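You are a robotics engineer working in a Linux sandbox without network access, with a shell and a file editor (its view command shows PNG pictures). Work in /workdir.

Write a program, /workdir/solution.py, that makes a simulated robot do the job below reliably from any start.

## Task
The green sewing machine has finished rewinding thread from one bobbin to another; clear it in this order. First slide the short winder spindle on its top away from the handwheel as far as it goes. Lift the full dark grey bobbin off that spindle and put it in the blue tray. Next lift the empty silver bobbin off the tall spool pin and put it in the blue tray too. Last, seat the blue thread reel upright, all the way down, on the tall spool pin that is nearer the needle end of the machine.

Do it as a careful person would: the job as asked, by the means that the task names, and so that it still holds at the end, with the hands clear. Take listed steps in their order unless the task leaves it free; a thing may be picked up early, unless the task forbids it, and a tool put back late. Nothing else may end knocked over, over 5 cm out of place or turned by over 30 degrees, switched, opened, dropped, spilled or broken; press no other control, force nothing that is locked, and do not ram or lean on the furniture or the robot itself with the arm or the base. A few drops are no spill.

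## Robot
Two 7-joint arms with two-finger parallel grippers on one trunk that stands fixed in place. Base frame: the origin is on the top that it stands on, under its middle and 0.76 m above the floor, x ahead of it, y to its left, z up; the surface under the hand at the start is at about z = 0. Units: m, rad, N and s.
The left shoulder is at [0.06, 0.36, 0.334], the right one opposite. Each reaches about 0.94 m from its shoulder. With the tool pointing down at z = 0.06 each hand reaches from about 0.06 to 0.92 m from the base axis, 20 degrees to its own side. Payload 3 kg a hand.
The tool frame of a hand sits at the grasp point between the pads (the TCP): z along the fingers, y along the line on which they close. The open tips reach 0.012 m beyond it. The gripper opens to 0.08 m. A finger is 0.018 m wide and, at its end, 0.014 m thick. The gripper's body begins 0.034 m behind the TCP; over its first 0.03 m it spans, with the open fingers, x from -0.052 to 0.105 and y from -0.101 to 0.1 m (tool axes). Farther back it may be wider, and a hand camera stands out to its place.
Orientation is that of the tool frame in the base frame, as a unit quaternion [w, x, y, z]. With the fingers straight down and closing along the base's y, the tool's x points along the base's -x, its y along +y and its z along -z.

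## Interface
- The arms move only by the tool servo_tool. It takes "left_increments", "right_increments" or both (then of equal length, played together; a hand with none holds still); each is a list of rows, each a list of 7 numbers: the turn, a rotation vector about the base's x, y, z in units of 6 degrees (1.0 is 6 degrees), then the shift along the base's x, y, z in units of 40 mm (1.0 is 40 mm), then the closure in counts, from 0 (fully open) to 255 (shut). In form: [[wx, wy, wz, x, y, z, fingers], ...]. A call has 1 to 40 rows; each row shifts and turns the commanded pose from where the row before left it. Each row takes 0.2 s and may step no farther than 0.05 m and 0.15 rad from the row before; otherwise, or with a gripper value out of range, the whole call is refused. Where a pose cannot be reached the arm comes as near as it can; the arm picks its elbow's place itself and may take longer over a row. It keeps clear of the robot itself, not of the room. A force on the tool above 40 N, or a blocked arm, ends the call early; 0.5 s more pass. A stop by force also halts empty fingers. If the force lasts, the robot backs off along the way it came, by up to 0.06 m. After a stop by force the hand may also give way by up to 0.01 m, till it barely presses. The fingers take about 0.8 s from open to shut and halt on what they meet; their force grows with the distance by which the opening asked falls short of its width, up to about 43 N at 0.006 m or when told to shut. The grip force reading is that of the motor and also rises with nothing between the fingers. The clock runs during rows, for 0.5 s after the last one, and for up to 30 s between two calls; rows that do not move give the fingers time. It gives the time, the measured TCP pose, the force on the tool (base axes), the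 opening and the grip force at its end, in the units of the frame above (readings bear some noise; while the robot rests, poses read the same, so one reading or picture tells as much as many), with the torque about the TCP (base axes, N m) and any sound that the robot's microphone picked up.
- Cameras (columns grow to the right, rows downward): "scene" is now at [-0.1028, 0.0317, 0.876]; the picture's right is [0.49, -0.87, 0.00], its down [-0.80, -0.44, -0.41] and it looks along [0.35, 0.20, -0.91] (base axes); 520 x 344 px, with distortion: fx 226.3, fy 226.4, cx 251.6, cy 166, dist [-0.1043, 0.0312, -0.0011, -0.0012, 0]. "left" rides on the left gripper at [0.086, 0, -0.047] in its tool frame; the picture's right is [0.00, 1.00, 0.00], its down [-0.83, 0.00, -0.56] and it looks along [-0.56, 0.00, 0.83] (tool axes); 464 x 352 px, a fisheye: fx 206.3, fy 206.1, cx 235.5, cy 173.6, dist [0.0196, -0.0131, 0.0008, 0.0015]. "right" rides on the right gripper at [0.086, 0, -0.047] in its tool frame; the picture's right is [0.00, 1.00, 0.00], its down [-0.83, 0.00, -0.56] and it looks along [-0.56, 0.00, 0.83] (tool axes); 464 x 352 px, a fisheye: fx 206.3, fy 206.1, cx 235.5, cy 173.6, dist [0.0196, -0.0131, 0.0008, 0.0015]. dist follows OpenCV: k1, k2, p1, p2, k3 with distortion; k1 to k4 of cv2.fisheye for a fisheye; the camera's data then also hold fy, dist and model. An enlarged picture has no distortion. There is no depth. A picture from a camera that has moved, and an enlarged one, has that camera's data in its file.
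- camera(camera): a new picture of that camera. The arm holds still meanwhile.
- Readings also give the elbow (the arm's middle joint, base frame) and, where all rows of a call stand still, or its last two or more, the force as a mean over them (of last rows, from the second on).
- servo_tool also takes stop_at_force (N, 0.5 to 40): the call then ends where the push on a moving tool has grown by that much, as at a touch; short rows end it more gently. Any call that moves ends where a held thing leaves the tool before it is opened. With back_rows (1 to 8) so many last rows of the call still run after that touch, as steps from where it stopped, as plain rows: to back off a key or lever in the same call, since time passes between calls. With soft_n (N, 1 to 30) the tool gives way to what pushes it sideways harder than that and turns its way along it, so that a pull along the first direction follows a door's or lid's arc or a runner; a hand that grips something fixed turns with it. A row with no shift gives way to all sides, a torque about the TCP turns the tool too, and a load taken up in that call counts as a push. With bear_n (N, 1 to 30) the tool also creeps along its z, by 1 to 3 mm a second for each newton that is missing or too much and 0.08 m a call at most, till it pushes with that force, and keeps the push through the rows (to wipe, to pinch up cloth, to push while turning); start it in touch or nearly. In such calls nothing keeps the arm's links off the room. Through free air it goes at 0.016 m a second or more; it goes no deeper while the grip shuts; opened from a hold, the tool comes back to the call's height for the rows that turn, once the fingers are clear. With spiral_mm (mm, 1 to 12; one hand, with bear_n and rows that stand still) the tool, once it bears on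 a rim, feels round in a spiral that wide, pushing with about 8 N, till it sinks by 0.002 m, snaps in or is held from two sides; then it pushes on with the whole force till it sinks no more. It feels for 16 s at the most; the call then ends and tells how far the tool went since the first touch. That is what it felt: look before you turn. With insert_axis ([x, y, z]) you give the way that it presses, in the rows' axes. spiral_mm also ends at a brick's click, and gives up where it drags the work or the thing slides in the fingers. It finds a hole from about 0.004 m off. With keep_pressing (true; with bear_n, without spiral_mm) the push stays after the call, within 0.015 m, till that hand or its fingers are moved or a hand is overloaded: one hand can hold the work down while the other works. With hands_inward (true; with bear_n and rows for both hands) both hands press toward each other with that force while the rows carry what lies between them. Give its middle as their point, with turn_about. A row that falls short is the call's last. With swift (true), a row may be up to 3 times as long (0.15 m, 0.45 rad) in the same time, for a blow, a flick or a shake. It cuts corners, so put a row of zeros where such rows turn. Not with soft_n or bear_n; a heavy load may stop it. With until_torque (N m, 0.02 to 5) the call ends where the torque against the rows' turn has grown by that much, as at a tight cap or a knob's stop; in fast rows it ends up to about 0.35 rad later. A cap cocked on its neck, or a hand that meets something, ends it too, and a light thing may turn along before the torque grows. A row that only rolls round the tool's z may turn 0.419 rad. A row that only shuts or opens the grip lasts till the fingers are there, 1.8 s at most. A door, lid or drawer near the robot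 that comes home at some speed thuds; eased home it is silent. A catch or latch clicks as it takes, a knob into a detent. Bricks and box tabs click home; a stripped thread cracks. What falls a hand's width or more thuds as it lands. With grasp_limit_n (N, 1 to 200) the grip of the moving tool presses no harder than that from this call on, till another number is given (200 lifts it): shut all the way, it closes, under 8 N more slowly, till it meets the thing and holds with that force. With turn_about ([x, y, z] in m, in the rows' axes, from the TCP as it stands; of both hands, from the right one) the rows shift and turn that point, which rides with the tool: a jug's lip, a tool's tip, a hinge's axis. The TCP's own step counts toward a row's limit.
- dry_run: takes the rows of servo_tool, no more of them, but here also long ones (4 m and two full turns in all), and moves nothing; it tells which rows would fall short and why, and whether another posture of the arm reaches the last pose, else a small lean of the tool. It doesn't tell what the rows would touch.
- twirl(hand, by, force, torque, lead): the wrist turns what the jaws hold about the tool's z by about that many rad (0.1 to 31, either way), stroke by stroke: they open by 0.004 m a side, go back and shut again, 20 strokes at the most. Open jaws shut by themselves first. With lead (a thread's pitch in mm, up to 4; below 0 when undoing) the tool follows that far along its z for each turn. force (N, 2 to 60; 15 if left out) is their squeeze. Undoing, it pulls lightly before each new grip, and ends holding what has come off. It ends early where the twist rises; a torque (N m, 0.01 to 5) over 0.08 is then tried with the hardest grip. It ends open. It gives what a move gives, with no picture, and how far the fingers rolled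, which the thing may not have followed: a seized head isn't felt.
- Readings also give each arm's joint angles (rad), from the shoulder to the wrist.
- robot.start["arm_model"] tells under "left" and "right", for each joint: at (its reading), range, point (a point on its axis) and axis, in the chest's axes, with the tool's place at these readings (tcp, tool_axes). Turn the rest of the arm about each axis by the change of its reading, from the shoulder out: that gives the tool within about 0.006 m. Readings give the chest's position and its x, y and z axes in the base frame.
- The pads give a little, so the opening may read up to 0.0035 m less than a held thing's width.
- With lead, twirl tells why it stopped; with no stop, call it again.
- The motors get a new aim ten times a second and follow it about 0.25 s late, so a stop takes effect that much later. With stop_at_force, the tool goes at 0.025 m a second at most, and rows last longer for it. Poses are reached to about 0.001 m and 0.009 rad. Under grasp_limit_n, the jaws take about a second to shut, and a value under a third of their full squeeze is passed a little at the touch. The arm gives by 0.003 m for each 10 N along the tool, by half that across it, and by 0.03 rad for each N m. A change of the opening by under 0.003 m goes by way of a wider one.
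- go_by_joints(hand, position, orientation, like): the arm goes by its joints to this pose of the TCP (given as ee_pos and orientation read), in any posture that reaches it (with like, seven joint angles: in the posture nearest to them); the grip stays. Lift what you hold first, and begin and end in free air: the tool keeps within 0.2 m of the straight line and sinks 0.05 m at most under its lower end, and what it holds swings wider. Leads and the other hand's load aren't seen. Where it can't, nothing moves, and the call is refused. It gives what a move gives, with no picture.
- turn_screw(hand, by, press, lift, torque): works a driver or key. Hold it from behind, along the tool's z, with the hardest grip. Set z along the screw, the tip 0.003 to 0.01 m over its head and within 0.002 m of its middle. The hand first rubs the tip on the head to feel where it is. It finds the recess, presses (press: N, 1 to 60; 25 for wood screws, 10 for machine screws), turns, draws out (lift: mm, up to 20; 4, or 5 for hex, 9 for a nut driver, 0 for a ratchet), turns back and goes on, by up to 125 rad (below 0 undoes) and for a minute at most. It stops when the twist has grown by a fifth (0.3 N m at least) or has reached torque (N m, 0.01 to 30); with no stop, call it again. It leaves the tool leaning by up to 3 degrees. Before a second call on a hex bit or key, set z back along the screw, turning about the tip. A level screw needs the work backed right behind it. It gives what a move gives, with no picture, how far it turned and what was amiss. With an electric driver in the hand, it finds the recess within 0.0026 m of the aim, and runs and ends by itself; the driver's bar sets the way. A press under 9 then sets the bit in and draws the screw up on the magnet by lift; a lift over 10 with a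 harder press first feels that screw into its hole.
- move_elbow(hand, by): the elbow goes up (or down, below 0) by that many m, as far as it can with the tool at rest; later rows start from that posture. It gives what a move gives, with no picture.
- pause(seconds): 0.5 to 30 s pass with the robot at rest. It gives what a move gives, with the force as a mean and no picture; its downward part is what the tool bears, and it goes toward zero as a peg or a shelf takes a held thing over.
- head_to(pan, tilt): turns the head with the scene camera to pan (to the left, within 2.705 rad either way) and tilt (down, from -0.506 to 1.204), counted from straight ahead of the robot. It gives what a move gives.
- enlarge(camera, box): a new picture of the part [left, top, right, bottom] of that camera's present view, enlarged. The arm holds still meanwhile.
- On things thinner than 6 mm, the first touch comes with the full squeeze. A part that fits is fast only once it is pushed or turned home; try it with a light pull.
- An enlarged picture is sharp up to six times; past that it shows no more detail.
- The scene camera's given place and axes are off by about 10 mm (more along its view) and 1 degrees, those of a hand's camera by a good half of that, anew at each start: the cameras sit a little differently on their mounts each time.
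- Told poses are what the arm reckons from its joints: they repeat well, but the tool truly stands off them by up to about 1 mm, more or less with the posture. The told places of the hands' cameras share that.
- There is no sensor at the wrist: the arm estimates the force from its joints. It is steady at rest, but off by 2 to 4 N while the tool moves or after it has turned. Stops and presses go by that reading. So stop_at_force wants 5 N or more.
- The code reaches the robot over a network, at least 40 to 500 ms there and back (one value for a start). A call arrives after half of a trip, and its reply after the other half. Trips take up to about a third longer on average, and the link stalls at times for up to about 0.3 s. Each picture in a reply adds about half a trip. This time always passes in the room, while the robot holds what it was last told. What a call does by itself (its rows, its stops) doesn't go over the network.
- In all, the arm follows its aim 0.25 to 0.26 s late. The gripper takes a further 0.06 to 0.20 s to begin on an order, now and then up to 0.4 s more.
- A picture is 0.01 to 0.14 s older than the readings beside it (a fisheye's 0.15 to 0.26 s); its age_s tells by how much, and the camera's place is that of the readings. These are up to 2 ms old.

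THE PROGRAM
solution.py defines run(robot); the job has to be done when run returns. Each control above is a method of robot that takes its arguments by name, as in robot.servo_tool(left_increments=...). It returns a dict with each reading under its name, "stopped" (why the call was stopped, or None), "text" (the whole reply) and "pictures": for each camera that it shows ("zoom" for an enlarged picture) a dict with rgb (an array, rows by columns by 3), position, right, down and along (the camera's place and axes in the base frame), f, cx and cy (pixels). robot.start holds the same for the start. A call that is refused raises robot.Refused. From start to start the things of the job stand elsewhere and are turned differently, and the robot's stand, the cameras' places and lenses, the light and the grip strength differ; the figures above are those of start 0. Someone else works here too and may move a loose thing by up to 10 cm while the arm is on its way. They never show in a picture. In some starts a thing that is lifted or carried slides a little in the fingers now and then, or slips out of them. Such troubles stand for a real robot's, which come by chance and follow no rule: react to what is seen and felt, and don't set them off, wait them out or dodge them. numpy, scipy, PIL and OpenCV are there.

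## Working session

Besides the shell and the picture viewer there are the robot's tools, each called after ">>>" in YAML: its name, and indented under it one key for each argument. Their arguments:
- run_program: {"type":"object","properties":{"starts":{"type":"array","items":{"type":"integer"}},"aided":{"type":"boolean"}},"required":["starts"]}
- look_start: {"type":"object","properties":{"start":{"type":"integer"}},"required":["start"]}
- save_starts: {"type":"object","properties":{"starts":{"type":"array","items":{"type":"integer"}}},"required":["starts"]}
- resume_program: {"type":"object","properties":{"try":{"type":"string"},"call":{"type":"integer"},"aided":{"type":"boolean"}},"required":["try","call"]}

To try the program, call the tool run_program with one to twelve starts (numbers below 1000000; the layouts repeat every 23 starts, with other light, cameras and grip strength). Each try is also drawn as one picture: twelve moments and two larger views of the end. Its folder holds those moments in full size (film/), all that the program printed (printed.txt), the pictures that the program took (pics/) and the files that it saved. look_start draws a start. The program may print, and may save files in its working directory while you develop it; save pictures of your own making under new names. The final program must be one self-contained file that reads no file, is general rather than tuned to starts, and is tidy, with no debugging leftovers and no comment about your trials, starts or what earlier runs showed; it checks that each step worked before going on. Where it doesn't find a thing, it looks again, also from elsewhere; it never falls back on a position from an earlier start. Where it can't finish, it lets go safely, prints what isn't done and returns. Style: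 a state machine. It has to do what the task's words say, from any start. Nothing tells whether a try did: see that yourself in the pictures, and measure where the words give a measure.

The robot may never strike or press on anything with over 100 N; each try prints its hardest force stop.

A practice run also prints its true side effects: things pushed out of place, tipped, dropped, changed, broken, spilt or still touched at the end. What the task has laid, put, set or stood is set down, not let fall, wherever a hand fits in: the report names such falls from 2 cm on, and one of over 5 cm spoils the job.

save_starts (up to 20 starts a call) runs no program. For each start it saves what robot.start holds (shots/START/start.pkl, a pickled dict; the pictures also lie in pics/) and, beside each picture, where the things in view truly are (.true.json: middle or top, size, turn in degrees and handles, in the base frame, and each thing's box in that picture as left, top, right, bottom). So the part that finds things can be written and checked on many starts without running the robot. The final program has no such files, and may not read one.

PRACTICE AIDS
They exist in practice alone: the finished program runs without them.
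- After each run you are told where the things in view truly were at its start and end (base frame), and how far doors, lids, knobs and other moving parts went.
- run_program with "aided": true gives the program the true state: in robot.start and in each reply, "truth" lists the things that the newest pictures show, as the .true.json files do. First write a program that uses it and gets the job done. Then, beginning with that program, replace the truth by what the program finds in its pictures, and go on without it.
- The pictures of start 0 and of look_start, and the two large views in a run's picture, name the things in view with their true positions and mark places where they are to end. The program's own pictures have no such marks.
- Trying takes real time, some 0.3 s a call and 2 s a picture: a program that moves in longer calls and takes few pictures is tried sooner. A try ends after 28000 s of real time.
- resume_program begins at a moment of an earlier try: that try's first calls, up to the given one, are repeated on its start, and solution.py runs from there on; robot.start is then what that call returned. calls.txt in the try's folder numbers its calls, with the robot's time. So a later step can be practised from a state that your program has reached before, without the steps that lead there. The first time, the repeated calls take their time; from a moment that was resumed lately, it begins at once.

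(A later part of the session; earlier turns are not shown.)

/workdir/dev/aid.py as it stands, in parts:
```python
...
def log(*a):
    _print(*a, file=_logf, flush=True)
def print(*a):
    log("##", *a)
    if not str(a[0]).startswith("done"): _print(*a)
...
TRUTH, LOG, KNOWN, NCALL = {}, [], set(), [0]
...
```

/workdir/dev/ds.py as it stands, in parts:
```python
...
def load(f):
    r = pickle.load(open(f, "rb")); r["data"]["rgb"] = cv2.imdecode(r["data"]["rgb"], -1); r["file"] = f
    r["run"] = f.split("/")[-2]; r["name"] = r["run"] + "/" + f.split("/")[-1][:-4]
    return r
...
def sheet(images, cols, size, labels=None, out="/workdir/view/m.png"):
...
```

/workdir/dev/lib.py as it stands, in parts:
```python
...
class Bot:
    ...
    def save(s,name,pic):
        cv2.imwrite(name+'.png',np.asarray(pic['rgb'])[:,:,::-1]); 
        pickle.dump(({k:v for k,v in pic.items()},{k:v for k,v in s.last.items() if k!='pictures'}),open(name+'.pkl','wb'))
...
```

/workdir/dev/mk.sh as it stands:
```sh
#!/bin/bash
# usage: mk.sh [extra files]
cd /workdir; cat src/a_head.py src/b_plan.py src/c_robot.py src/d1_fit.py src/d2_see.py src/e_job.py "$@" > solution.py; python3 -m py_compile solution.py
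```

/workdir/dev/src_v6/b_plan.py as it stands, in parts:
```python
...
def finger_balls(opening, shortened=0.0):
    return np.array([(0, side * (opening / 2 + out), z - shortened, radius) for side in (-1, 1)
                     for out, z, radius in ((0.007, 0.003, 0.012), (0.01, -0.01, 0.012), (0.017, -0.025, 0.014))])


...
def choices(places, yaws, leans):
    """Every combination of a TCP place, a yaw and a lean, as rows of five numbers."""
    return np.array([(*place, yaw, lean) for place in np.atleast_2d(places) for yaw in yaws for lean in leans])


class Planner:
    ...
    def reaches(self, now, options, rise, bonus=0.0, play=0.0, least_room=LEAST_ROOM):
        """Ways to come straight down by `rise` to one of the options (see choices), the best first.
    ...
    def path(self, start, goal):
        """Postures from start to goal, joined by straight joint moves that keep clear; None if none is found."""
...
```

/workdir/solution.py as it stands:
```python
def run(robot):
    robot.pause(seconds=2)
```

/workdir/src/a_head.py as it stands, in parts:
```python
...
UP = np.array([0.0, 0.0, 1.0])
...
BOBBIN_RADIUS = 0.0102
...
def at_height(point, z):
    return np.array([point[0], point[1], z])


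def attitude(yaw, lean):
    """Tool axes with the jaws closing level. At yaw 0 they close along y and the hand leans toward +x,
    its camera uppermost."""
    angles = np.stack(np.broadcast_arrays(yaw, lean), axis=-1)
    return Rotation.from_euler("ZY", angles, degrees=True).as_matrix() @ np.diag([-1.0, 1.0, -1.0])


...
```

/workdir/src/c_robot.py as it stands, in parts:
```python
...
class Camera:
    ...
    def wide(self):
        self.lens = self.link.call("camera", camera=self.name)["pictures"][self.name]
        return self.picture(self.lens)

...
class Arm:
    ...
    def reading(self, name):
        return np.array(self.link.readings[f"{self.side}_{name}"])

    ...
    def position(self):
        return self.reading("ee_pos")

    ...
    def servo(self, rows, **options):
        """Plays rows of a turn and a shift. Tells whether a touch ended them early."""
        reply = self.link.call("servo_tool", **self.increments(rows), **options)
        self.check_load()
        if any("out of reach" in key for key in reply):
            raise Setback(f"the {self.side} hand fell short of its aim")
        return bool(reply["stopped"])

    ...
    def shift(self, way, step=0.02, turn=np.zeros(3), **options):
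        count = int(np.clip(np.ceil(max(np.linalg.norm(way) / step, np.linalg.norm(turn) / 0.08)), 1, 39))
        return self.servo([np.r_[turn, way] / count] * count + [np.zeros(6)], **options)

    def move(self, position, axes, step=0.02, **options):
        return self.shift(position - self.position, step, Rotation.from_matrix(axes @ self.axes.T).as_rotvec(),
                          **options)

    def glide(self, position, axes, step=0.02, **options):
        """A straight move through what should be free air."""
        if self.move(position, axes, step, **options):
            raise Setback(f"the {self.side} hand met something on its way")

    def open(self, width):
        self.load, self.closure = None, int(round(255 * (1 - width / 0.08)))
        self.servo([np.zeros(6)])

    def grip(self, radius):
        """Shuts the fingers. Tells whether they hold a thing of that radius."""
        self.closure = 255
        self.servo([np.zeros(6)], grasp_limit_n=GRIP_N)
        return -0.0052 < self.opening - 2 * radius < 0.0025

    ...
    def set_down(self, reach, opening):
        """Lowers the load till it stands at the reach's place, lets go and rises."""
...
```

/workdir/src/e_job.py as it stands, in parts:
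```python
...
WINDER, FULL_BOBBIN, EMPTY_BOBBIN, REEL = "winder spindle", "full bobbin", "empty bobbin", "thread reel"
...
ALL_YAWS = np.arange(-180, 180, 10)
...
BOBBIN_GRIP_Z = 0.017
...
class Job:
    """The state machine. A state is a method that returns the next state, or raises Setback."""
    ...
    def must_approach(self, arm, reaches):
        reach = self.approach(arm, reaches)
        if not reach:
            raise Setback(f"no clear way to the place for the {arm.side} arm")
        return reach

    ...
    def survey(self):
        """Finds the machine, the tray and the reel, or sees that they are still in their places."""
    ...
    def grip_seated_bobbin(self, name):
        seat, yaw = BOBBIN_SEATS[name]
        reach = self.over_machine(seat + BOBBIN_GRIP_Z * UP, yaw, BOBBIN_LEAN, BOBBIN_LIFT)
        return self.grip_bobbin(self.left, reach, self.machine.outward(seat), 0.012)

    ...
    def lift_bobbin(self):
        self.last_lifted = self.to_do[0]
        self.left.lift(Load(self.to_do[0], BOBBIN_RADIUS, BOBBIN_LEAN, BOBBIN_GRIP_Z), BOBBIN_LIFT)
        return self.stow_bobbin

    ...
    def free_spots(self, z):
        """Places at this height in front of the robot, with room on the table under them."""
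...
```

>>> resume_program:
  try: "039_start53"
  call: 108

```text
start 53: the program ran to its end; ended at 171 s after 1 calls; force stops 0; side effects: bobbin bare was dropped, not set down; picture: runs/041_start53/film.png
truly, at the start (base frame, m): bobbin middle [0.362, 0.229, 0.287], turned 0.0 degrees; blue bobbin tray top [0.23, 0.07, 0.003], turned 85.0 degrees; empty bobbin middle [0.39, 0.402, 0.285], turned 0.0 degrees; thread reel middle [0.203, 0.194, 0.028], turned -51.0 degrees; green sewing machine left spool pin top [0.39, 0.402, 0.279], turned -90.0 degrees; green sewing machine carry grip middle [0.368, 0.338, 0.28], turned to -0.0 degrees (shut 0.0, open 90.0); green sewing machine tension dial middle [0.315, 0.433, 0.228], turned to 60.0 degrees (shut 0.0, open 180.0); green sewing machine handwheel middle [0.37, 0.187, 0.218], turned to -0.0 degrees (shut 0.0, open 360.0)
truly, at the end (base frame, m): bobbin middle [0.237, 0.055, 0.01], turned 85.0 degrees; blue bobbin tray top [0.23, 0.07, 0.003], turned 85.0 degrees; empty bobbin middle [0.304, 0.043, 0.006], turned -66.0 degrees; thread reel middle [0.203, 0.194, 0.028], turned -51.0 degrees; green sewing machine left spool pin top [0.39, 0.402, 0.279], turned -90.0 degrees; bobbin middle [0.215, 0.045, 0.01], turned 0.0 degrees; bobbin tray middle [0.23, 0.07, 0.011], turned 85.0 degrees; green sewing machine handwheel middle [0.37, 0.187, 0.218], turned to 0.0 degrees (shut 0.0, open 360.0); green sewing machine reverse lever middle [0.309, 0.218, 0.102], slid to -0.0 (shut 0.0, open 0.012); green machine cord middle [0.467, 0.05, 0.015]; green sewing machine stitch dial middle [0.31, 0.274, 0.135], turned to 0.0 degrees (shut 0.0, open 250.0); green sewing machine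 winder shaft middle [0.362, 0.24, 0.283], turned to -5.4 degrees (shut 0.0, open 360.0); cotton cloth middle [0.304, -0.186, 0.017], its own corners [[0.191, -0.303, 0.017], [0.407, -0.302, 0.017], [0.408, -0.082, 0.017], [0.192, -0.083, 0.017]], 100% lying open; green sewing machine stitch length slider middle [0.314, 0.279, 0.223], slid to 0.022 (shut 0.0, open 0.033); pressing board middle [0.3, -0.19, 0.008], turned 0.0 degrees; green sewing machine plug middle [0.578, 0.02, 0.1], turned -90.0 degrees
truly, parts that move: green sewing machine carry grip turns from 0 (shut) to 90 (open) degrees: -0 at the start, -0 to -0 on the way, -0 at the end; green sewing machine tension dial turns from 0 (shut) to 180 (open) degrees: 60 at the start, 60 to 60 on the way, 60 at the end; green sewing machine handwheel turns from 0 (shut) to 360 (open) degrees: -0 at the start, -0 to -0 on the way, 0 at the end; green sewing machine stitch length slider slides from 0 (shut) to 33 (open) mm: 22 at the start, 22 to 22 on the way, 22 at the end; green sewing machine stitch dial turns from 0 (shut) to 250 (open) degrees: 0 at the start, 0 to 0 on the way, 0 at the end; green sewing machine reverse lever slides from 0 (shut) to 12 (open) mm: -0 at the start, -0 to -0 on the way, -0 at the end; green sewing machine bobbin cover slides from 0 (shut) to 27 (open) mm: 0 at the start, 0 to 0 on the way, 0 at the end; green sewing machine winder shaft turns from 0 (shut) to 360 (open) degrees: -5.4 at the start, -5.4 to -5.4 on the way, -5.4 at the end
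```

>>> resume_program:
  try: "038_start202"
  call: 112

```text
start 202: the program ran to its end; ended at 158 s after 1 calls; force stops 0; side effects: none; picture: runs/042_start202/film.png
truly, at the start (base frame, m): bobbin middle [0.362, 0.229, 0.287], turned 0.0 degrees; blue bobbin tray top [0.23, 0.07, 0.003], turned 85.0 degrees; empty bobbin middle [0.39, 0.402, 0.285], turned 0.0 degrees; thread reel middle [0.066, 0.202, 0.028], turned -108.0 degrees; green sewing machine left spool pin top [0.39, 0.402, 0.279], turned -90.0 degrees; green sewing machine take-up lever middle [0.315, 0.508, 0.246], slid to 0.0 (shut 0.0, open 0.04); green sewing machine carry grip middle [0.368, 0.338, 0.28], turned to -0.0 degrees (shut 0.0, open 90.0); green sewing machine tension dial middle [0.315, 0.433, 0.228], turned to 60.0 degrees (shut 0.0, open 180.0); green sewing machine handwheel middle [0.37, 0.187, 0.218], turned to -0.0 degrees (shut 0.0, open 360.0); green sewing machine stitch length slider middle [0.314, 0.279, 0.223], slid to 0.022 (shut 0.0, open 0.033); green sewing machine presser foot lever middle [0.433, 0.492, 0.151], turned to 70.0 degrees (shut 0.0, open 70.0); green sewing machine middle [0.367, 0.386, 0.172], turned -90.0 degrees; green sewing machine presser foot middle [0.36, 0.494, 0.111], slid to 0.007 (shut 0.0, open 0.007); green sewing machine plug middle [0.578, 0.02, 0.1], turned -90.0 degrees
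truly, at the end (base frame, m): bobbin middle [0.246, 0.053, 0.01], turned 88.0 degrees; blue bobbin tray top [0.23, 0.07, 0.003], turned 85.0 degrees; empty bobbin middle [0.213, 0.091, 0.01], turned -143.0 degrees; thread reel middle [0.066, 0.201, 0.028], turned -101.0 degrees; green sewing machine left spool pin top [0.39, 0.402, 0.279], turned -90.0 degrees; bobbin tray middle [0.23, 0.07, 0.011], turned 85.0 degrees; bobbin middle [0.215, 0.045, 0.01], turned 0.0 degrees; green sewing machine reverse lever middle [0.309, 0.218, 0.102], slid to -0.0 (shut 0.0, open 0.012); green sewing machine stitch dial middle [0.31, 0.274, 0.135], turned to 0.0 degrees (shut 0.0, open 250.0); green sewing machine power switch middle [0.337, 0.186, 0.032], slid to 0.0 (shut 0.0, open 0.008); green sewing machine stitch length slider middle [0.314, 0.279, 0.223], slid to 0.022 (shut 0.0, open 0.033); green sewing machine handwheel middle [0.37, 0.187, 0.218], turned to -0.0 degrees (shut 0.0, open 360.0); green sewing machine middle [0.367, 0.386, 0.172], turned -90.0 degrees; green sewing machine tension dial middle [0.315, 0.433, 0.228], turned to 60.0 degrees (shut 0.0, open 180.0); green sewing machine carry grip middle [0.368, 0.338, 0.28], turned to -0.0 degrees (shut 0.0, open 90.0); green sewing machine bobbin cover middle [0.324, 0.492, 0.074], slid to 0.0 (shut 0.0, open 0.027)
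truly, parts that move: green sewing machine take-up lever slides from 0 (shut) to 40 (open) mm: 0 at the start, 0 to 0.2 on the way, 0.2 at the end; green sewing machine carry grip turns from 0 (shut) to 90 (open) degrees: -0 at the start, -0 to -0 on the way, -0 at the end; green sewing machine tension dial turns from 0 (shut) to 180 (open) degrees: 60 at the start, 60 to 60 on the way, 60 at the end; green sewing machine handwheel turns from 0 (shut) to 360 (open) degrees: -0 at the start, -0 to -0 on the way, -0 at the end; green sewing machine stitch length slider slides from 0 (shut) to 33 (open) mm: 22 at the start, 22 to 22 on the way, 22 at the end; green sewing machine presser foot lever turns from 0 (shut) to 70 (open) degrees: 70 at the start, 69.9 to 70 on the way, 69.9 at the end; green sewing machine presser foot slides from 0 (shut) to 7 (open) mm: 7 at the start, 7 to 7 on the way, 7 at the end; green sewing machine stitch dial turns from 0 (shut) to 250 (open) degrees: 0 at the start, 0 to 0 on the way, 0 at the end
```

```bash
cd /workdir; cat > dev/probe4.py <<'E'
import numpy as np
from PIL import Image
def run(robot):
    def snap(tag):
        r = robot.enlarge(camera="left", box=[185, 215, 285, 315])
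        Image.fromarray(np.asarray(r["pictures"]["zoom"]["rgb"], np.uint8)).save(f"z_{tag}.png")
    snap("0")
    for i in range(1, 6):
        r = robot.servo_tool(left_increments=[[0, 0, 0, 0, 0, 0.125, 255]] * 4 + [[0] * 6 + [255]], stop_at_force=15)
        print(r["t"], r["left_ee_pos"], r["left_ft_force"], r["left_gripper_width"], r["left_grasp_force"], r["stopped"])
        snap(str(i))
    for i in range(3):
        r = robot.pause(seconds=5)
        print(r["t"], r["left_gripper_width"], r["left_grasp_force"])
    snap("6")
E
cp dev/probe4.py solution.py
```

```text
(no output)
```

>>> resume_program:
  try: "039_start51"
  call: 94

```text
start 51: the program ran to its end; ended at 173 s after 15 calls; force stops 0; side effects: bobbin grey tipped; bobbin bare is still touched; bobbin grey was dropped, not set down; picture: runs/043_start51/film.png
truly, at the start (base frame, m): bobbin middle [0.362, 0.129, 0.287], turned 0.0 degrees; blue bobbin tray top [0.23, -0.03, 0.003], turned 85.0 degrees; empty bobbin middle [0.39, 0.302, 0.285], turned 0.0 degrees; thread reel middle [0.252, 0.097, 0.028], turned -129.0 degrees; green sewing machine left spool pin top [0.39, 0.302, 0.279], turned -90.0 degrees; green sewing machine handwheel middle [0.37, 0.087, 0.218], turned to -0.0 degrees (shut 0.0, open 360.0); green sewing machine carry grip middle [0.368, 0.238, 0.28], turned to -0.0 degrees (shut 0.0, open 90.0); green sewing machine take-up lever middle [0.315, 0.408, 0.246], slid to 0.0 (shut 0.0, open 0.04); green sewing machine stitch length slider middle [0.314, 0.179, 0.223], slid to 0.022 (shut 0.0, open 0.033); green sewing machine tension dial middle [0.315, 0.333, 0.228], turned to 60.0 degrees (shut 0.0, open 180.0); green sewing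 machine plug middle [0.578, -0.08, 0.1], turned -90.0 degrees
truly, at the end (base frame, m): bobbin middle [0.232, -0.061, 0.01], turned 140.0 degrees; blue bobbin tray top [0.23, -0.03, 0.003], turned 85.0 degrees; empty bobbin middle [0.39, 0.302, 0.384], turned -43.0 degrees; thread reel middle [0.252, 0.097, 0.028], turned -129.0 degrees; green sewing machine left spool pin top [0.39, 0.302, 0.279], turned -90.0 degrees; green sewing machine carry grip middle [0.368, 0.238, 0.28], turned to -0.0 degrees (shut 0.0, open 90.0); green sewing machine tension dial middle [0.315, 0.333, 0.228], turned to 60.0 degrees (shut 0.0, open 180.0); green sewing machine winder shaft middle [0.362, 0.14, 0.283], turned to 9.6 degrees (shut 0.0, open 360.0); green sewing machine stitch length slider middle [0.314, 0.179, 0.223], slid to 0.022 (shut 0.0, open 0.033); green sewing machine middle [0.367, 0.286, 0.172], turned -90.0 degrees; green sewing machine presser foot lever middle [0.433, 0.392, 0.151], turned to 69.9 degrees (shut 0.0, open 70.0); green sewing machine handwheel middle [0.37, 0.087, 0.218], turned to -0.0 degrees (shut 0.0, open 360.0); green sewing machine stitch dial middle [0.31, 0.174, 0.135], turned to 0.0 degrees (shut 0.0, open 250.0); green sewing machine bobbin cover middle [0.324, 0.392, 0.074], slid to 0.0 (shut 0.0, open 0.027); green sewing machine reverse lever middle [0.309, 0.118, 0.102], slid to -0.0 (shut 0.0, open 0.012); ruler middle [0.54, 0.3, 0.002], turned 91.0 degrees
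truly, parts that move: green sewing machine handwheel turns from 0 (shut) to 360 (open) degrees: -0 at the start, -0 to -0 on the way, -0 at the end; green sewing machine carry grip turns from 0 (shut) to 90 (open) degrees: -0 at the start, -0 to -0 on the way, -0 at the end; green sewing machine take-up lever slides from 0 (shut) to 40 (open) mm: 0 at the start, 0 to 0.3 on the way, 0.3 at the end; green sewing machine stitch length slider slides from 0 (shut) to 33 (open) mm: 22 at the start, 22 to 22 on the way, 22 at the end; green sewing machine tension dial turns from 0 (shut) to 180 (open) degrees: 60 at the start, 60 to 60 on the way, 60 at the end; green sewing machine presser foot lever turns from 0 (shut) to 70 (open) degrees: 70 at the start, 69.9 to 70 on the way, 69.9 at the end; green sewing machine stitch dial turns from 0 (shut) to 250 (open) degrees: 0 at the start, 0 to 0 on the way, 0 at the end; green sewing machine presser foot slides from 0 (shut) to 7 (open) mm: 7 at the start, 7 to 7 on the way, 7 at the end
147.3 [0.3893, 0.3017, 0.3163] [-0.6, 1.3, 0.2] 0.0192 32.0 None
149.2 [0.3891, 0.3018, 0.3359] [-1.7, -0.4, -0.7] 0.0192 32.2 None
151.1 [0.3891, 0.3018, 0.3558] [1.4, 0.8, 0.2] 0.0192 31.7 None
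153.5 [0.3888, 0.3018, 0.3759] [-0.4, -0.3, -0.8] 0.0192 32.4 None
155.4 [0.3897, 0.3018, 0.3959] [1.8, -0.5, 0.9] 0.0192 32.5 None
161.3 0.0192 32.2
166.9 0.0192 31.7
172.5 0.0192 32.2
```

```bash
cd /workdir; python - <<'E'
import sys; sys.path.insert(0,'dev')
from ds import *
fs=sorted(glob.glob('runs/043_start51/z_*.png'))
sheet([cv2.imread(f)[...,::-1] for f in fs],4,380,[f[-7:] for f in fs])
E
```

```text
(no output)
```

View /workdir/view/m.png

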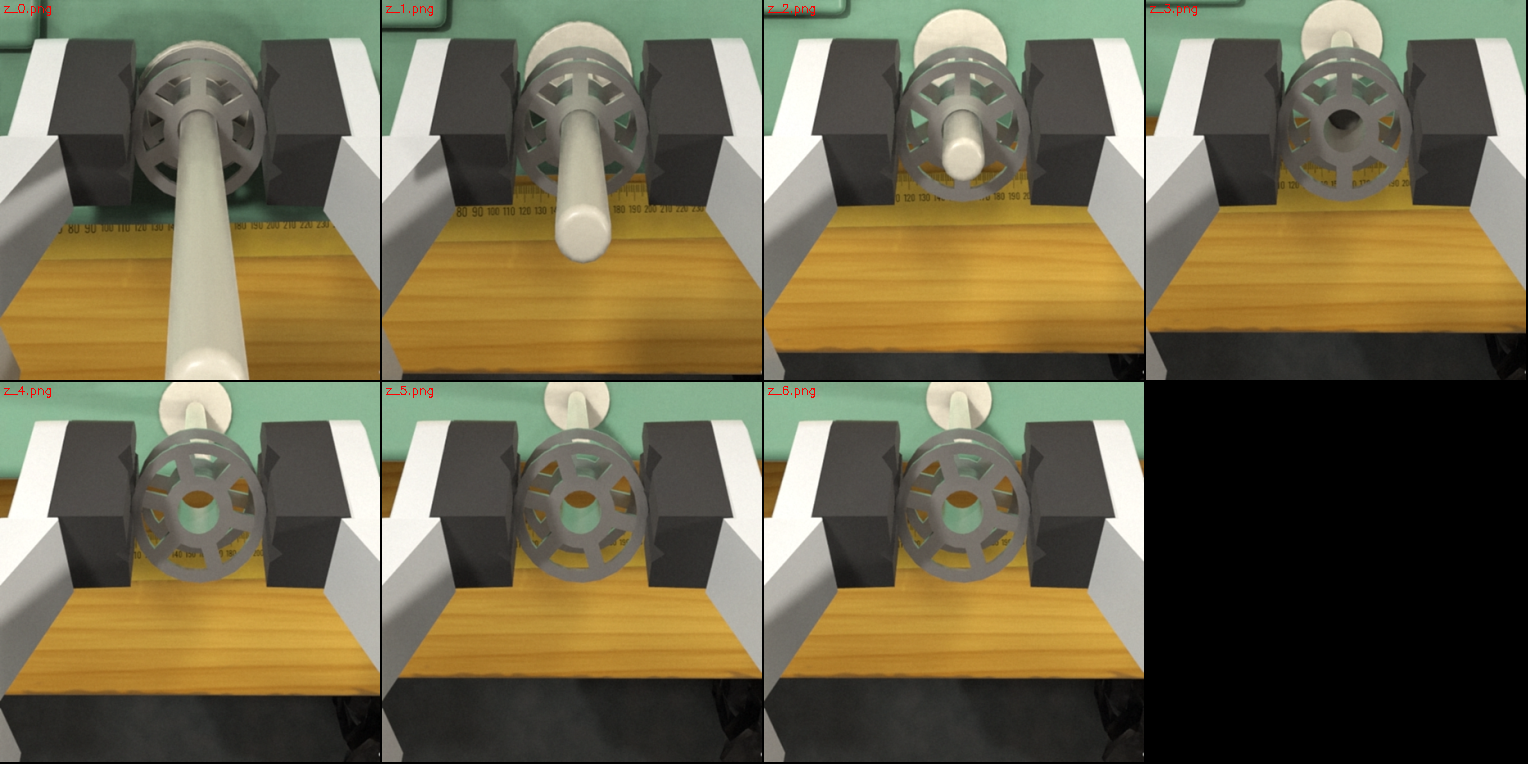

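```bash
cd /workdir; f=$(ls shots/0/pics/*left.true.json shots/0/*.true.json 2>/dev/null | head -1); python - <<E
import json,glob
for f in glob.glob('/workdir/shots/0/**/*.true.json', recursive=True)[:3]:
    t=json.load(open(f)); t=t if isinstance(t,list) else t['things']
    for x in t:
        if 'bobbin' in x['name'] and 'machine' not in x['name']: print(x)
E
grep -n "GRIP_N" src/*.py; python - <<'E'
import glob,re
for f in sorted(glob.glob('/workdir/runs/03[2-8]*/log.txt')):
    t=open(f).read()
    print(f.split('/')[-2][4:], re.findall(r'(lift|stow|seat|move)_\w+ w([\d.]+)',t)[:6] if 0 else ' '.join(b for a,b in re.findall(r'(lift_bobbin|stow_bobbin|seat_reel) w([\d.]+)',t)), end=' | ')
E
```

```text
{'name': 'bobbin', 'centre': [0.362, 0.179, 0.287], 'size': [0.02, 0.02, 0.012], 'yaw': 0.0, 'tilt': 0, 'foot_top_z': [0.281, 0.293], 'box': [281, 103, 288, 112]}
{'name': 'blue bobbin tray', 'top': [0.23, 0.02, 0.003], 'size': [0.108, 0.074], 'yaw': 85.0}
{'name': 'empty bobbin', 'centre': [0.39, 0.352, 0.285], 'size': [0.02, 0.02, 0.012], 'yaw': 0.0, 'tilt': 0, 'foot_top_z': [0.279, 0.291], 'box': [240, 80, 246, 87]}
{'name': 'bobbin', 'centre': [0.362, 0.179, 0.287], 'size': [0.02, 0.02, 0.012], 'yaw': 0.0, 'tilt': 0, 'foot_top_z': [0.281, 0.293], 'box': [327, 70, 345, 85]}
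{'name': 'blue bobbin tray', 'top': [0.23, 0.02, 0.003], 'size': [0.108, 0.074], 'yaw': 85.0}
{'name': 'empty bobbin', 'centre': [0.39, 0.352, 0.285], 'size': [0.02, 0.02, 0.012], 'yaw': 0.0, 'tilt': 0, 'foot_top_z': [0.279, 0.291], 'box': [400, 100, 414, 115]}
{'name': 'bobbin', 'centre': [0.362, 0.179, 0.287], 'size': [0.02, 0.02, 0.012], 'yaw': 0.0, 'tilt': 0, 'foot_top_z': [0.281, 0.293], 'box': [109, 130, 121, 143]}
{'name': 'blue bobbin tray', 'top': [0.23, 0.02, 0.003], 'size': [0.108, 0.074], 'yaw': 85.0}
{'name': 'empty bobbin', 'centre': [0.39, 0.352, 0.285], 'size': [0.02, 0.02, 0.012], 'yaw': 0.0, 'tilt': 0, 'foot_top_z': [0.279, 0.291], 'box': [193, 139, 204, 152]}
src/a_head.py:59:GRIP_N = 35
src/c_robot.py:227:        self.servo([np.zeros(6)], grasp_limit_n=GRIP_N)
start46 0.0196 0.0196 0.0193 0.0193 0.0265 | start47 0.0195 0.0195 0.0194 0.0194 0.0266 | start48 0.0194 0.0194 0.0192 0.019 0.0284 | start49 0.0194 0.0194 0.0192 0.0192 0.0275 | start50 0.0194 0.0194 0.0192 0.0192 0.0281 | start51 0.0195 0.0192 0.0192 0.0192 0.0285 | start52 0.0196 0.0196 0.0194 0.0194 0.0269 | start53 0.0197 0.0197 0.0194 0.0194 0.0283 | start54 0.0195 0.0195 0.0191 0.0191 0.0277 | start55 0.0194 0.0194 0.0194 0.0194 0.0281 | start56 0.0193 0.0193 0.0193 0.0193 0.0277 | start57 0.0196 0.0196 0.0192 0.0192 0.0265 | start58 0.0196 0.0196 0.0192 0.0192 0.0284 | start59 0.0195 0.0195 0.0191 0.0191 0.0277 | start60 0.0197 0.0197 0.0193 0.0193 0.0279 | start61 0.0191 0.0191 0.0191 0.0191 0.0281 | start62 0.0195 0.0195 0.0192 0.0192 0.0282 | start63 0.0194 0.0194 0.0193 0.0193 0.0265 | start64 0.0196 0.0196 0.0194 0.0194 0.0277 | start65 0.0195 0.0195 0.0193 0.0193 0.0284 | start66 0.0197 0.0197 0.0194 0.0194 0.027 | start67 0.0196 0.0196 0.0193 0.0193 0.0268 | start68 0.0192 0.0192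 0.0192 0.0192 | start68  | start13 0.0196 0.0196 0.0193 0.0193 | start15 0.0197 0.0197 0.0192 0.0192 | start17 0.0196 0.0196 0.0192 0.0192 0.0274 | start22 0.0195 0.0195 0.0192 0.0192 0.0264 | start3 0.0194 0.0194 0.0192 0.0192 0.0283 | start68 0.0196 0.0196 0.0192 0.0192 0.0266 | start12  | start17  | start22  | start7  | start101 0.0194 0.0194 0.0193 0.0193 0.0284 | start202 0.0196 0.0196 0.0194 0.0194 0.0265 | start303 0.0195 0.0195 0.0192 0.0192 | start404 0.0194 0.0194 0.0194 0.0194 0.027 | start505 0.0195 0.0195 0.0192 0.0192 0.0282 | start606 0.0197 0.0197 0.0194 0.0194 0.0278 | start68 0.0196 0.0196 0.0192 0.0192 0.0285 | start707 0.0192 0.0192 0.0192 0.0192 0.0273 | 
```

```bash
cd /workdir; cat > dev/creep.py <<'E'


# ---- how a bobbin creeps in the fingers
def run(robot):
    global GRIP_N
    job = Job(robot); arm = job.left
    job.survey()
    job.to_do = [EMPTY_BOBBIN, REEL]
    GRIP_N = 15
    job.grip_seated_bobbin(EMPTY_BOBBIN); job.lift_bobbin()
    spots = job.free_spots(BOBBIN_GRIP_Z)
    planner = job.planner(arm, finger_balls(0.04, 0.02))
    reach = job.must_approach(arm, planner.reaches(arm.joints, choices(spots, ALL_YAWS, [40]), 0.07))
    arm.set_down(reach, 0.04)
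    def truth():
        arm.camera.wide()
        t = TRUTH["empty bobbin"]
        return np.array(t["centre"]), t["yaw"], t["tilt"]
    def rel():
        c, yaw, tilt = truth()
        return (c - arm.position) @ arm.axes * 1000, yaw, tilt
    settings = [(f, lean, z) for lean, z in ((40, 0.017), (40, 0.0155), (20, 0.015)) for f in (35, 18, 8)]
    for rep in range(3):
        for GRIP_N, lean, z in settings:
            c, _, tilt = truth()
            if 5 < tilt < 175:
                log("TIPPED", c, tilt); return
            axes = attitude(reach.yaw, lean)
            arm.open(0.036)
            arm.glide(at_height(c, z + 0.02), axes)
            arm.glide(at_height(c, z + 0.003), axes)
            arm.move(at_height(c, z), axes, 0.003, stop_at_force=10)
            ok = arm.grip(BOBBIN_RADIUS); w0 = arm.opening; zz = arm.position[2]
            a = rel()
            arm.shift(0.02 * UP, 0.005, stop_at_force=15)
            b = rel()
            rows = [np.r_[0, 0, 0, 0, 0, 0.005]] * 2 + [np.r_[0, 0, 0, 0, 0, -0.005]] * 2
            rows += [np.r_[0, 0, 0.03, 0.008, 0.008, 0]] * 3 + [np.r_[0, 0, -0.03, -0.008, -0.008, 0]] * 3
            arm.servo(rows * 4)
            d = rel()
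            log(f"CREEP F{GRIP_N} lean{lean} z{z} ({zz:.4f}) w {w0:.4f} {arm.opening:.4f} f {arm.reading('grasp_force')} lift:", np.round(b[0] - a[0]), round(b[1] - a[1]), b[2],
                "carry:", np.round(d[0] - a[0]), round(d[1] - a[1]), d[2])
            arm.move(at_height(reach.place, z + 0.005), axes)
            arm.shift(-0.008 * UP, 0.002, stop_at_force=6)
            arm.open(0.036)
            arm.shift(0.02 * UP)
E
dev/mk.sh dev/aid.py dev/creep.py
```

```text
(no output)
```

>>> run_program:
  starts: [51,303,46]
  aided: true

```text
start 51: the program ran to its end; ended at 97 s after 64 calls; force stops 0; side effects: bobbin bare tipped; picture: runs/044_start51/film.png
truly, at the start (base frame, m): bobbin middle [0.362, 0.129, 0.287], turned 0.0 degrees; blue bobbin tray top [0.23, -0.03, 0.003], turned 85.0 degrees; empty bobbin middle [0.39, 0.302, 0.285], turned 0.0 degrees; thread reel middle [0.252, 0.097, 0.028], turned -129.0 degrees; green sewing machine left spool pin top [0.39, 0.302, 0.279], turned -90.0 degrees; green sewing machine handwheel middle [0.37, 0.087, 0.218], turned to -0.0 degrees (shut 0.0, open 360.0); green sewing machine carry grip middle [0.368, 0.238, 0.28], turned to -0.0 degrees (shut 0.0, open 90.0); green sewing machine take-up lever middle [0.315, 0.408, 0.246], slid to 0.0 (shut 0.0, open 0.04); green sewing machine stitch length slider middle [0.314, 0.179, 0.223], slid to 0.022 (shut 0.0, open 0.033); green sewing machine tension dial middle [0.315, 0.333, 0.228], turned to 60.0 degrees (shut 0.0, open 180.0); green sewing machine plug middle [0.578, -0.08, 0.1], turned -90.0 degrees
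truly, at the end (base frame, m): bobbin middle [0.362, 0.129, 0.287], turned 0.0 degrees; blue bobbin tray top [0.23, -0.03, 0.003], turned 85.0 degrees; empty bobbin middle [0.307, -0.048, 0.009], turned -140.0 degrees; thread reel middle [0.252, 0.097, 0.028], turned -129.0 degrees; green sewing machine left spool pin top [0.39, 0.302, 0.279], turned -90.0 degrees; green sewing machine power switch middle [0.337, 0.086, 0.032], slid to 0.0 (shut 0.0, open 0.008); bobbin tray middle [0.23, -0.03, 0.011], turned 85.0 degrees; green machine cord middle [0.467, -0.05, 0.015]; bobbin middle [0.215, -0.055, 0.01], turned 0.0 degrees; green sewing machine reverse lever middle [0.309, 0.118, 0.102], slid to -0.0 (shut 0.0, open 0.012); green sewing machine handwheel middle [0.37, 0.087, 0.218], turned to 0.0 degrees (shut 0.0, open 360.0); green sewing machine stitch dial middle [0.31, 0.174, 0.135], turned to 0.0 degrees (shut 0.0, open 250.0); green sewing machine plug middle [0.578, -0.08, 0.1], turned -90.0 degrees; cotton cloth middle [0.304, -0.286, 0.017], its own corners [[0.191, -0.403, 0.017], [0.407, -0.402, 0.017], [0.408, -0.182, 0.017], [0.192, -0.183, 0.017]], 100% lying open; pressing board middle [0.3, -0.29, 0.008], turned 0.0 degrees; green sewing machine stitch length slider middle [0.314, 0.179, 0.223], slid to 0.022 (shut 0.0, open 0.033)
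truly, parts that move: green sewing machine handwheel turns from 0 (shut) to 360 (open) degrees: -0 at the start, -0 to -0 on the way, 0 at the end; green sewing machine carry grip turns from 0 (shut) to 90 (open) degrees: -0 at the start, -0 to -0 on the way, -0 at the end; green sewing machine take-up lever slides from 0 (shut) to 40 (open) mm: 0 at the start, 0 to 0.1 on the way, 0.1 at the end; green sewing machine stitch length slider slides from 0 (shut) to 33 (open) mm: 22 at the start, 22 to 22 on the way, 22 at the end; green sewing machine tension dial turns from 0 (shut) to 180 (open) degrees: 60 at the start, 60 to 60 on the way, 60 at the end; green sewing machine presser foot lever turns from 0 (shut) to 70 (open) degrees: 70 at the start, 69.9 to 70 on the way, 69.9 at the end; green sewing machine stitch dial turns from 0 (shut) to 250 (open) degrees: 0 at the start, 0 to 0 on the way, 0 at the end; green sewing machine bobbin cover slides from 0 (shut) to 27 (open) mm: 0 at the start, 0 to 0 on the way, 0 at the end

start 303: the program ran to its end; ended at 753 s after 458 calls; force stops 0; side effects: none; picture: runs/044_start303/film.png
truly, at the start (base frame, m): bobbin middle [0.362, 0.179, 0.287], turned 0.0 degrees; blue bobbin tray top [0.23, 0.02, 0.003], turned 85.0 degrees; empty bobbin middle [0.39, 0.352, 0.285], turned 0.0 degrees; thread reel middle [0.356, 0.073, 0.028], turned -147.0 degrees; green sewing machine left spool pin top [0.39, 0.352, 0.279], turned -90.0 degrees; green sewing machine carry grip middle [0.368, 0.288, 0.28], turned to -0.0 degrees (shut 0.0, open 90.0); green sewing machine tension dial middle [0.315, 0.383, 0.228], turned to 60.0 degrees (shut 0.0, open 180.0); green sewing machine run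 button middle [0.318, 0.383, 0.203], slid to -0.0 (shut 0.0, open 0.003); green sewing machine handwheel middle [0.37, 0.137, 0.218], turned to -0.0 degrees (shut 0.0, open 360.0); green sewing machine stitch length slider middle [0.314, 0.229, 0.223], slid to 0.022 (shut 0.0, open 0.033); green sewing machine middle [0.367, 0.336, 0.172], turned -90.0 degrees
truly, at the end (base frame, m): bobbin middle [0.362, 0.179, 0.287], turned 0.0 degrees; blue bobbin tray top [0.23, 0.02, 0.003], turned 85.0 degrees; empty bobbin middle [0.34, -0.021, 0.006], turned -7.0 degrees; thread reel middle [0.356, 0.073, 0.028], turned -147.0 degrees; green sewing machine left spool pin top [0.39, 0.352, 0.279], turned -90.0 degrees; bobbin tray middle [0.23, 0.02, 0.011], turned 85.0 degrees; bobbin middle [0.215, -0.005, 0.01], turned 0.0 degrees; green machine cord middle [0.467, 0.0, 0.015]; green sewing machine power switch middle [0.337, 0.136, 0.032], slid to 0.0 (shut 0.0, open 0.008); green sewing machine reverse lever middle [0.309, 0.168, 0.102], slid to -0.0 (shut 0.0, open 0.012); cotton cloth middle [0.304, -0.236, 0.017], its own corners [[0.191, -0.353, 0.017], [0.407, -0.352, 0.017], [0.408, -0.132, 0.017], [0.192, -0.133, 0.017]], 100% lying open; pressing board middle [0.3, -0.24, 0.008], turned 0.0 degrees; green sewing machine plug middle [0.578, -0.03, 0.1], turned -90.0 degrees; green sewing machine handwheel middle [0.37, 0.137, 0.218], turned to -0.0 degrees (shut 0.0, open 360.0); green sewing machine stitch dial middle [0.31, 0.224, 0.135], turned to 0.0 degrees (shut 0.0, open 250.0); iron plug middle [0.578, -0.17, 0.1], turned -90.0 degrees
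truly, parts that move: green sewing machine carry grip turns from 0 (shut) to 90 (open) degrees: -0 at the start, -0 to -0 on the way, -0 at the end; green sewing machine tension dial turns from 0 (shut) to 180 (open) degrees: 60 at the start, 60 to 60 on the way, 60 at the end; green sewing machine run button slides from 0 (shut) to 3 (open) mm: -0 at the start, -0 to -0 on the way, -0 at the end; green sewing machine handwheel turns from 0 (shut) to 360 (open) degrees: -0 at the start, -0 to -0 on the way, -0 at the end; green sewing machine stitch length slider slides from 0 (shut) to 33 (open) mm: 22 at the start, 22 to 22 on the way, 22 at the end; green sewing machine presser foot slides from 0 (shut) to 7 (open) mm: 7 at the start, 7 to 7 on the way, 7 at the end; green sewing machine stitch dial turns from 0 (shut) to 250 (open) degrees: 0 at the start, 0 to 0 on the way, 0 at the end; green sewing machine reverse lever slides from 0 (shut) to 12 (open) mm: -0 at the start, -0 to -0 on the way, -0 at the end

start 46: the program ran to its end; ended at 627 s after 451 calls; force stops 0; side effects: none; picture: runs/044_start46/film.png
truly, at the start (base frame, m): bobbin middle [0.362, 0.179, 0.287], turned 0.0 degrees; blue bobbin tray top [0.23, 0.02, 0.003], turned 85.0 degrees; empty bobbin middle [0.39, 0.352, 0.285], turned 0.0 degrees; thread reel middle [-0.037, 0.205, 0.028], turned 20.0 degrees; green sewing machine left spool pin top [0.39, 0.352, 0.279], turned -90.0 degrees; green sewing machine carry grip middle [0.368, 0.288, 0.28], turned to -0.0 degrees (shut 0.0, open 90.0); green sewing machine handwheel middle [0.37, 0.137, 0.218], turned to -0.0 degrees (shut 0.0, open 360.0); green sewing machine tension dial middle [0.315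, 0.383, 0.228], turned to 60.0 degrees (shut 0.0, open 180.0); green sewing machine stitch length slider middle [0.314, 0.229, 0.223], slid to 0.022 (shut 0.0, open 0.033)
truly, at the end (base frame, m): bobbin middle [0.362, 0.179, 0.287], turned 0.0 degrees; blue bobbin tray top [0.23, 0.02, 0.003], turned 85.0 degrees; empty bobbin middle [0.341, 0.019, 0.006], turned -22.0 degrees; thread reel middle [-0.037, 0.205, 0.028], turned 20.0 degrees; green sewing machine left spool pin top [0.39, 0.352, 0.279], turned -90.0 degrees; bobbin tray middle [0.23, 0.02, 0.011], turned 85.0 degrees; green sewing machine power switch middle [0.337, 0.136, 0.032], slid to 0.0 (shut 0.0, open 0.008); bobbin middle [0.215, -0.005, 0.01], turned 0.0 degrees; green machine cord middle [0.467, 0.0, 0.015]; green sewing machine reverse lever middle [0.309, 0.168, 0.102], slid to -0.0 (shut 0.0, open 0.012); green sewing machine handwheel middle [0.37, 0.137, 0.218], turned to -0.0 degrees (shut 0.0, open 360.0); green sewing machine stitch dial middle [0.31, 0.224, 0.135], turned to 0.0 degrees (shut 0.0, open 250.0); green sewing machine plug middle [0.578, -0.03, 0.1], turned -90.0 degrees; cotton cloth middle [0.304, -0.236, 0.017], its own corners [[0.191, -0.353, 0.017], [0.407, -0.352, 0.017], [0.408, -0.132, 0.017], [0.192, -0.133, 0.017]], 100% lying open; pressing board middle [0.3, -0.24, 0.008], turned 0.0 degrees; green sewing machine middle [0.367, 0.336, 0.172], turned -90.0 degrees
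truly, parts that move: green sewing machine carry grip turns from 0 (shut) to 90 (open) degrees: -0 at the start, -0 to -0 on the way, -0 at the end; green sewing machine handwheel turns from 0 (shut) to 360 (open) degrees: -0 at the start, -0 to -0 on the way, -0 at the end; green sewing machine tension dial turns from 0 (shut) to 180 (open) degrees: 60 at the start, 60 to 60 on the way, 60 at the end; green sewing machine stitch length slider slides from 0 (shut) to 33 (open) mm: 22 at the start, 22 to 22 on the way, 22 at the end; green sewing machine stitch dial turns from 0 (shut) to 250 (open) degrees: 0 at the start, 0 to 0 on the way, 0 at the end; green sewing machine reverse lever slides from 0 (shut) to 12 (open) mm: -0 at the start, -0 to -0 on the way, -0 at the end; green sewing machine bobbin cover slides from 0 (shut) to 27 (open) mm: 0 at the start, 0 to 0 on the way, 0 at the end; green sewing machine bobbin winder slides from 0 (shut) to 11 (open) mm: 11 at the start, 11 to 11 on the way, 11 at the end
```

```bash
cd /workdir; tail -12 runs/044_start51/log.txt | cut -c1-220; for s in 303 46; do echo == $s; grep "CREEP\|TIPPED" runs/044_start$s/log.txt | cut -c7-200 | sort -s -k2,3 -k1,1; done
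```

```text
  [31.3] approach left [ 0.243  -0.0828  0.15  ] yaw -75 lean 40.0 room 0.087 [ 0.28  0.84  1.09  1.86 -0.61  1.67  0.37]
    p7 find_tray -> (0.2287 -0.0294 -4.9) [1.0] 0.7s
    p8 tray_contents -> 362 points [] 0.0s
  [38.9] approach left [0.3882 0.3005 0.296 ] yaw -0 lean 40.0 room 0.015 [-0.21 -0.23  0.31  2.18  0.12  1.88  0.06]
    p9 find_bobbin -> [0.3892 0.3011 0.279 ] [0.66] 1.2s
    p10 find_bobbin -> [0.3896 0.3013 0.279 ] [0.72] 1.8s
[54.3] call 37 lift_bobbin w0.0198/0.08
  [68.9] approach left [ 0.34  -0.02   0.017] yaw -50 lean 40.0 room 0.016 [ 0.46  0.63  0.49  1.92 -0.22  1.37  0.23]
    servo_tool t 74.3 at [0.3401, -0.0198, 0.0177] F [0.0, 0.9, 0.6] w 0.0186 stopped touch {}
    servo_tool t 91.8 at [0.34, -0.0203, 0.0455] F [-2.3, 0.4, -1.3] w 0.0 stopped stopped in row 23 (left hand): the held thing left the tool; the commanded pose is now the measured one {}
CREEP F35 lean40 z0.017 (0.0175) w 0.0182 0.0000 f 28.0 lift: [0. 1. 0.] 0 1 carry: [-15. -27.  20.] -73 90
TIPPED [ 0.307 -0.048  0.009] 90
== 303
F18 lean20 z0.015 (0.0147) w 0.0186 0.0186 f 15.8 lift: [-0. -0.  0.] 0 0 carry: [-0. -1. -0.] 0 0
F18 lean20 z0.015 (0.0146) w 0.0186 0.0183 f 15.1 lift: [-0.  0. -0.] 0 0 carry: [-2.  0.  1.] 0 1
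F18 lean20 z0.015 (0.0151) w 0.0183 0.0183 f 16.6 lift: [0. 0. 0.] 0 0 carry: [ 0. -0. -0.] 1 0
F35 lean20 z0.015 (0.0150) w 0.0180 0.0180 f 32.5 lift: [-0. -0.  0.] 0 0 carry: [ 0. -0.  1.] 0 4
F35 lean20 z0.015 (0.0155) w 0.0180 0.0180 f 32.9 lift: [-1. -1.  1.] 0 4 carry: [-1. -1.  2.] 0 4
F35 lean20 z0.015 (0.0146) w 0.0183 0.0183 f 32.4 lift: [ 1. -1.  0.] 0 0 carry: [ 1. -1.  1.] -1 0
F8 lean20 z0.015 (0.0150) w 0.0186 0.0186 f 9.0 lift: [-0. -1.  0.] 0 1 carry: [ 0. -1.  0.] 1 0
F8 lean20 z0.015 (0.0150) w 0.0186 0.0186 f 5.8 lift: [-0. -0.  0.] 0 0 carry: [-1. -0.  1.] 0 3
F8 lean20 z0.015 (0.0153) w 0.0186 0.0186 f 8.4 lift: [-1. -1. -1.] 0 0 carry: [-1. -0.  0.] 1 2
F18 lean40 z0.0155 (0.0159) w 0.0186 0.0186 f 16.1 lift: [ 0. -0.  0.] 0 0 carry: [ 0.  0. -0.] 0 0
F18 lean40 z0.0155 (0.0157) w 0.0186 0.0183 f 16.0 lift: [-1. -0. -1.] 1 2 carry: [-1. -1. -1.] 1 2
F18 lean40 z0.0155 (0.0160) w 0.0183 0.0183 f 17.1 lift: [-0.  0. -0.] 0 1 carry: [-0.  0.  2.] 0 1
F35 lean40 z0.0155 (0.0159) w 0.0180 0.0180 f 32.6 lift: [ 0. -0. -0.] 0 1 carry: [-1. -0.  0.] 0 5
F35 lean40 z0.0155 (0.0150) w 0.0180 0.0180 f 33.5 lift: [-0. -1. -1.] 0 0 carry: [ 0. -1.  0.] 1 0
F35 lean40 z0.0155 (0.0163) w 0.0180 0.0180 f 33.3 lift: [-0.  0. -1.] 0 1 carry: [ 0. -0.  0.] 0 1
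F8 lean40 z0.0155 (0.0160) w 0.0186 0.0186 f 8.4 lift: [-0.  0.  0.] 0 0 carry: [-1.  0.  0.] 0 2
F8 lean40 z0.0155 (0.0161) w 0.0186 0.0186 f 8.6 lift: [-0. -1.  0.] 0 0 carry: [-1.  0. -1.] 0 0
F8 lean40 z0.0155 (0.0161) w 0.0186 0.0186 f 8.7 lift: [ 0.  0. -0.] 0 0 carry: [-4.  0.  4.] 1 1
F18 lean40 z0.017 (0.0174) w 0.0183 0.0183 f 17.0 lift: [-1.  0.  0.] 0 1 carry: [-0.  0.  0.] 0 1
F18 lean40 z0.017 (0.0172) w 0.0186 0.0186 f 16.3 lift: [ 0. -0.  0.] 0 0 carry: [ 0. -0.  0.] 0 0
F18 lean40 z0.017 (0.0178) w 0.0183 0.0183 f 16.7 lift: [-0. -0. -1.] 0 1 carry: [-0. -1.  0.] 0 5
F35 lean40 z0.017 (0.0169) w 0.0183 0.0183 f 32.8 lift: [0. 0. 0.] 0 0 carry: [ 0.  0. -0.] 0 0
F35 lean40 z0.017 (0.0175) w 0.0183 0.0183 f 32.1 lift: [ 0.  1. -0.] 0 1 carry: [ 1.  1. -0.] 0 0
F35 lean40 z0.017 (0.0174) w 0.0183 0.0180 f 33.0 lift: [1. 0. 1.] 0 1 carry: [-0.  0.  1.] 0 3
F8 lean40 z0.017 (0.0172) w 0.0186 0.0186 f 9.0 lift: [ 1. -1.  0.] 0 1 carry: [ 1. -0.  0.] 0 1
F8 lean40 z0.017 (0.0170) w 0.0186 0.0186 f 7.2 lift: [-0.  0.  1.] 0 1 carry: [-1. -1.  1.] 1 1
F8 lean40 z0.017 (0.0179) w 0.0186 0.0186 f 5.3 lift: [ 0.  0. -0.] 0 0 carry: [ 0. -0.  1.] 1 0
== 46
F18 lean20 z0.015 (0.0159) w 0.0183 0.0183 f 16.9 lift: [-0. -0. -0.] 0 0 carry: [-0.  1.  0.] 0 4
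F18 lean20 z0.015 (0.0155) w 0.0183 0.0182 f 16.2 lift: [ 1. -0.  0.] 0 1 carry: [-0.  0.  0.] 0 6
F18 lean20 z0.015 (0.0149) w 0.0185 0.0185 f 16.6 lift: [-0.  1. -0.] 0 0 carry: [-0. -0. -0.] 0 0
F35 lean20 z0.015 (0.0157) w 0.0181 0.0181 f 28.8 lift: [0. 0. 0.] 0 0 carry: [-1.  1.  0.] 0 0
F35 lean20 z0.015 (0.0152) w 0.0182 0.0181 f 28.5 lift: [0. 0. 1.] 0 0 carry: [-1.  0.  2.] 0 0
F35 lean20 z0.015 (0.0154) w 0.0181 0.0181 f 29.0 lift: [ 0. -0. -1.] 0 0 carry: [-0.  0.  0.] 0 4
F8 lean20 z0.015 (0.0152) w 0.0186 0.0185 f 8.2 lift: [-0.  0.  0.] 0 0 carry: [-2.  0.  1.] 0 3
F8 lean20 z0.015 (0.0148) w 0.0186 0.0186 f 8.8 lift: [-0. -0. -0.] 0 0 carry: [-0. -0.  0.] 0 0
F8 lean20 z0.015 (0.0149) w 0.0186 0.0186 f 8.5 lift: [ 0. -0. -0.] 0 0 carry: [-1. -1.  2.] 0 1
F18 lean40 z0.0155 (0.0154) w 0.0185 0.0185 f 17.0 lift: [-0.  0.  0.] 0 0 carry: [-0.  0. -0.] 0 0
F18 lean40 z0.0155 (0.0153) w 0.0185 0.0185 f 17.3 lift: [1. 0. 0.] 0 0 carry: [1. 0. 0.] 0 0
F18 lean40 z0.0155 (0.0166) w 0.0183 0.0183 f 16.9 lift: [0. 1. 0.] 0 4 carry: [ 0. -0.  0.] 0 4
F35 lean40 z0.0155 (0.0153) w 0.0183 0.0183 f 28.9 lift: [-0.  0.  0.] 0 0 carry: [-0.  0.  0.] -1 0
F35 lean40 z0.0155 (0.0157) w 0.0182 0.0181 f 29.0 lift: [ 0. -1.  1.] 0 0 carry: [-0. -0.  0.] 0 0
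F35 lean40 z0.0155 (0.0153) w 0.0183 0.0183 f 28.9 lift: [ 0. -1.  0.] 0 1 carry: [ 0. -0. -0.] 0 1
F8 lean40 z0.0155 (0.0162) w 0.0186 0.0186 f 8.5 lift: [-0. -1. -0.] 0 1 carry: [ 0. -0. -1.] 0 1
F8 lean40 z0.0155 (0.0161) w 0.0185 0.0185 f 8.4 lift: [ 0. -0.  1.] 0 0 carry: [-0. -1.  0.] 1 0
F8 lean40 z0.0155 (0.0153) w 0.0188 0.0188 f 8.6 lift: [-0.  1. -0.] 0 0 carry: [ 0. -0.  0.] 0 0
F18 lean40 z0.017 (0.0174) w 0.0183 0.0183 f 15.7 lift: [ 0. -0. -0.] 0 2 carry: [-0.  0. -0.] 0 2
F18 lean40 z0.017 (0.0169) w 0.0185 0.0183 f 16.3 lift: [-0. -0. -0.] 0 0 carry: [-0. -0.  0.] 0 0
F18 lean40 z0.017 (0.0173) w 0.0183 0.0183 f 16.8 lift: [-0.  0.  1.] 0 0 carry: [0. 0. 1.] 1 1
F35 lean40 z0.017 (0.0165) w 0.0181 0.0181 f 29.3 lift: [ 0.  0. -0.] 0 0 carry: [0. 1. 0.] 1 0
F35 lean40 z0.017 (0.0171) w 0.0182 0.0182 f 28.8 lift: [ 0. -0.  0.] 0 0 carry: [-1.  0.  2.] 0 0
F35 lean40 z0.017 (0.0164) w 0.0182 0.0182 f 29.3 lift: [ 0. -0.  0.] 0 0 carry: [ 1. -0.  0.] 0 0
F8 lean40 z0.017 (0.0168) w 0.0186 0.0188 f 7.5 lift: [ 0. -0. -1.] 0 2 carry: [0. 0. 0.] 1 2
F8 lean40 z0.017 (0.0173) w 0.0186 0.0186 f 8.8 lift: [-0.  1. -0.] 0 0 carry: [ 0.  0. -0.] 0 0
F8 lean40 z0.017 (0.0175) w 0.0186 0.0186 f 8.2 lift: [-1.  0. -0.] 0 0 carry: [ 0. -0. -0.] 1 0
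```

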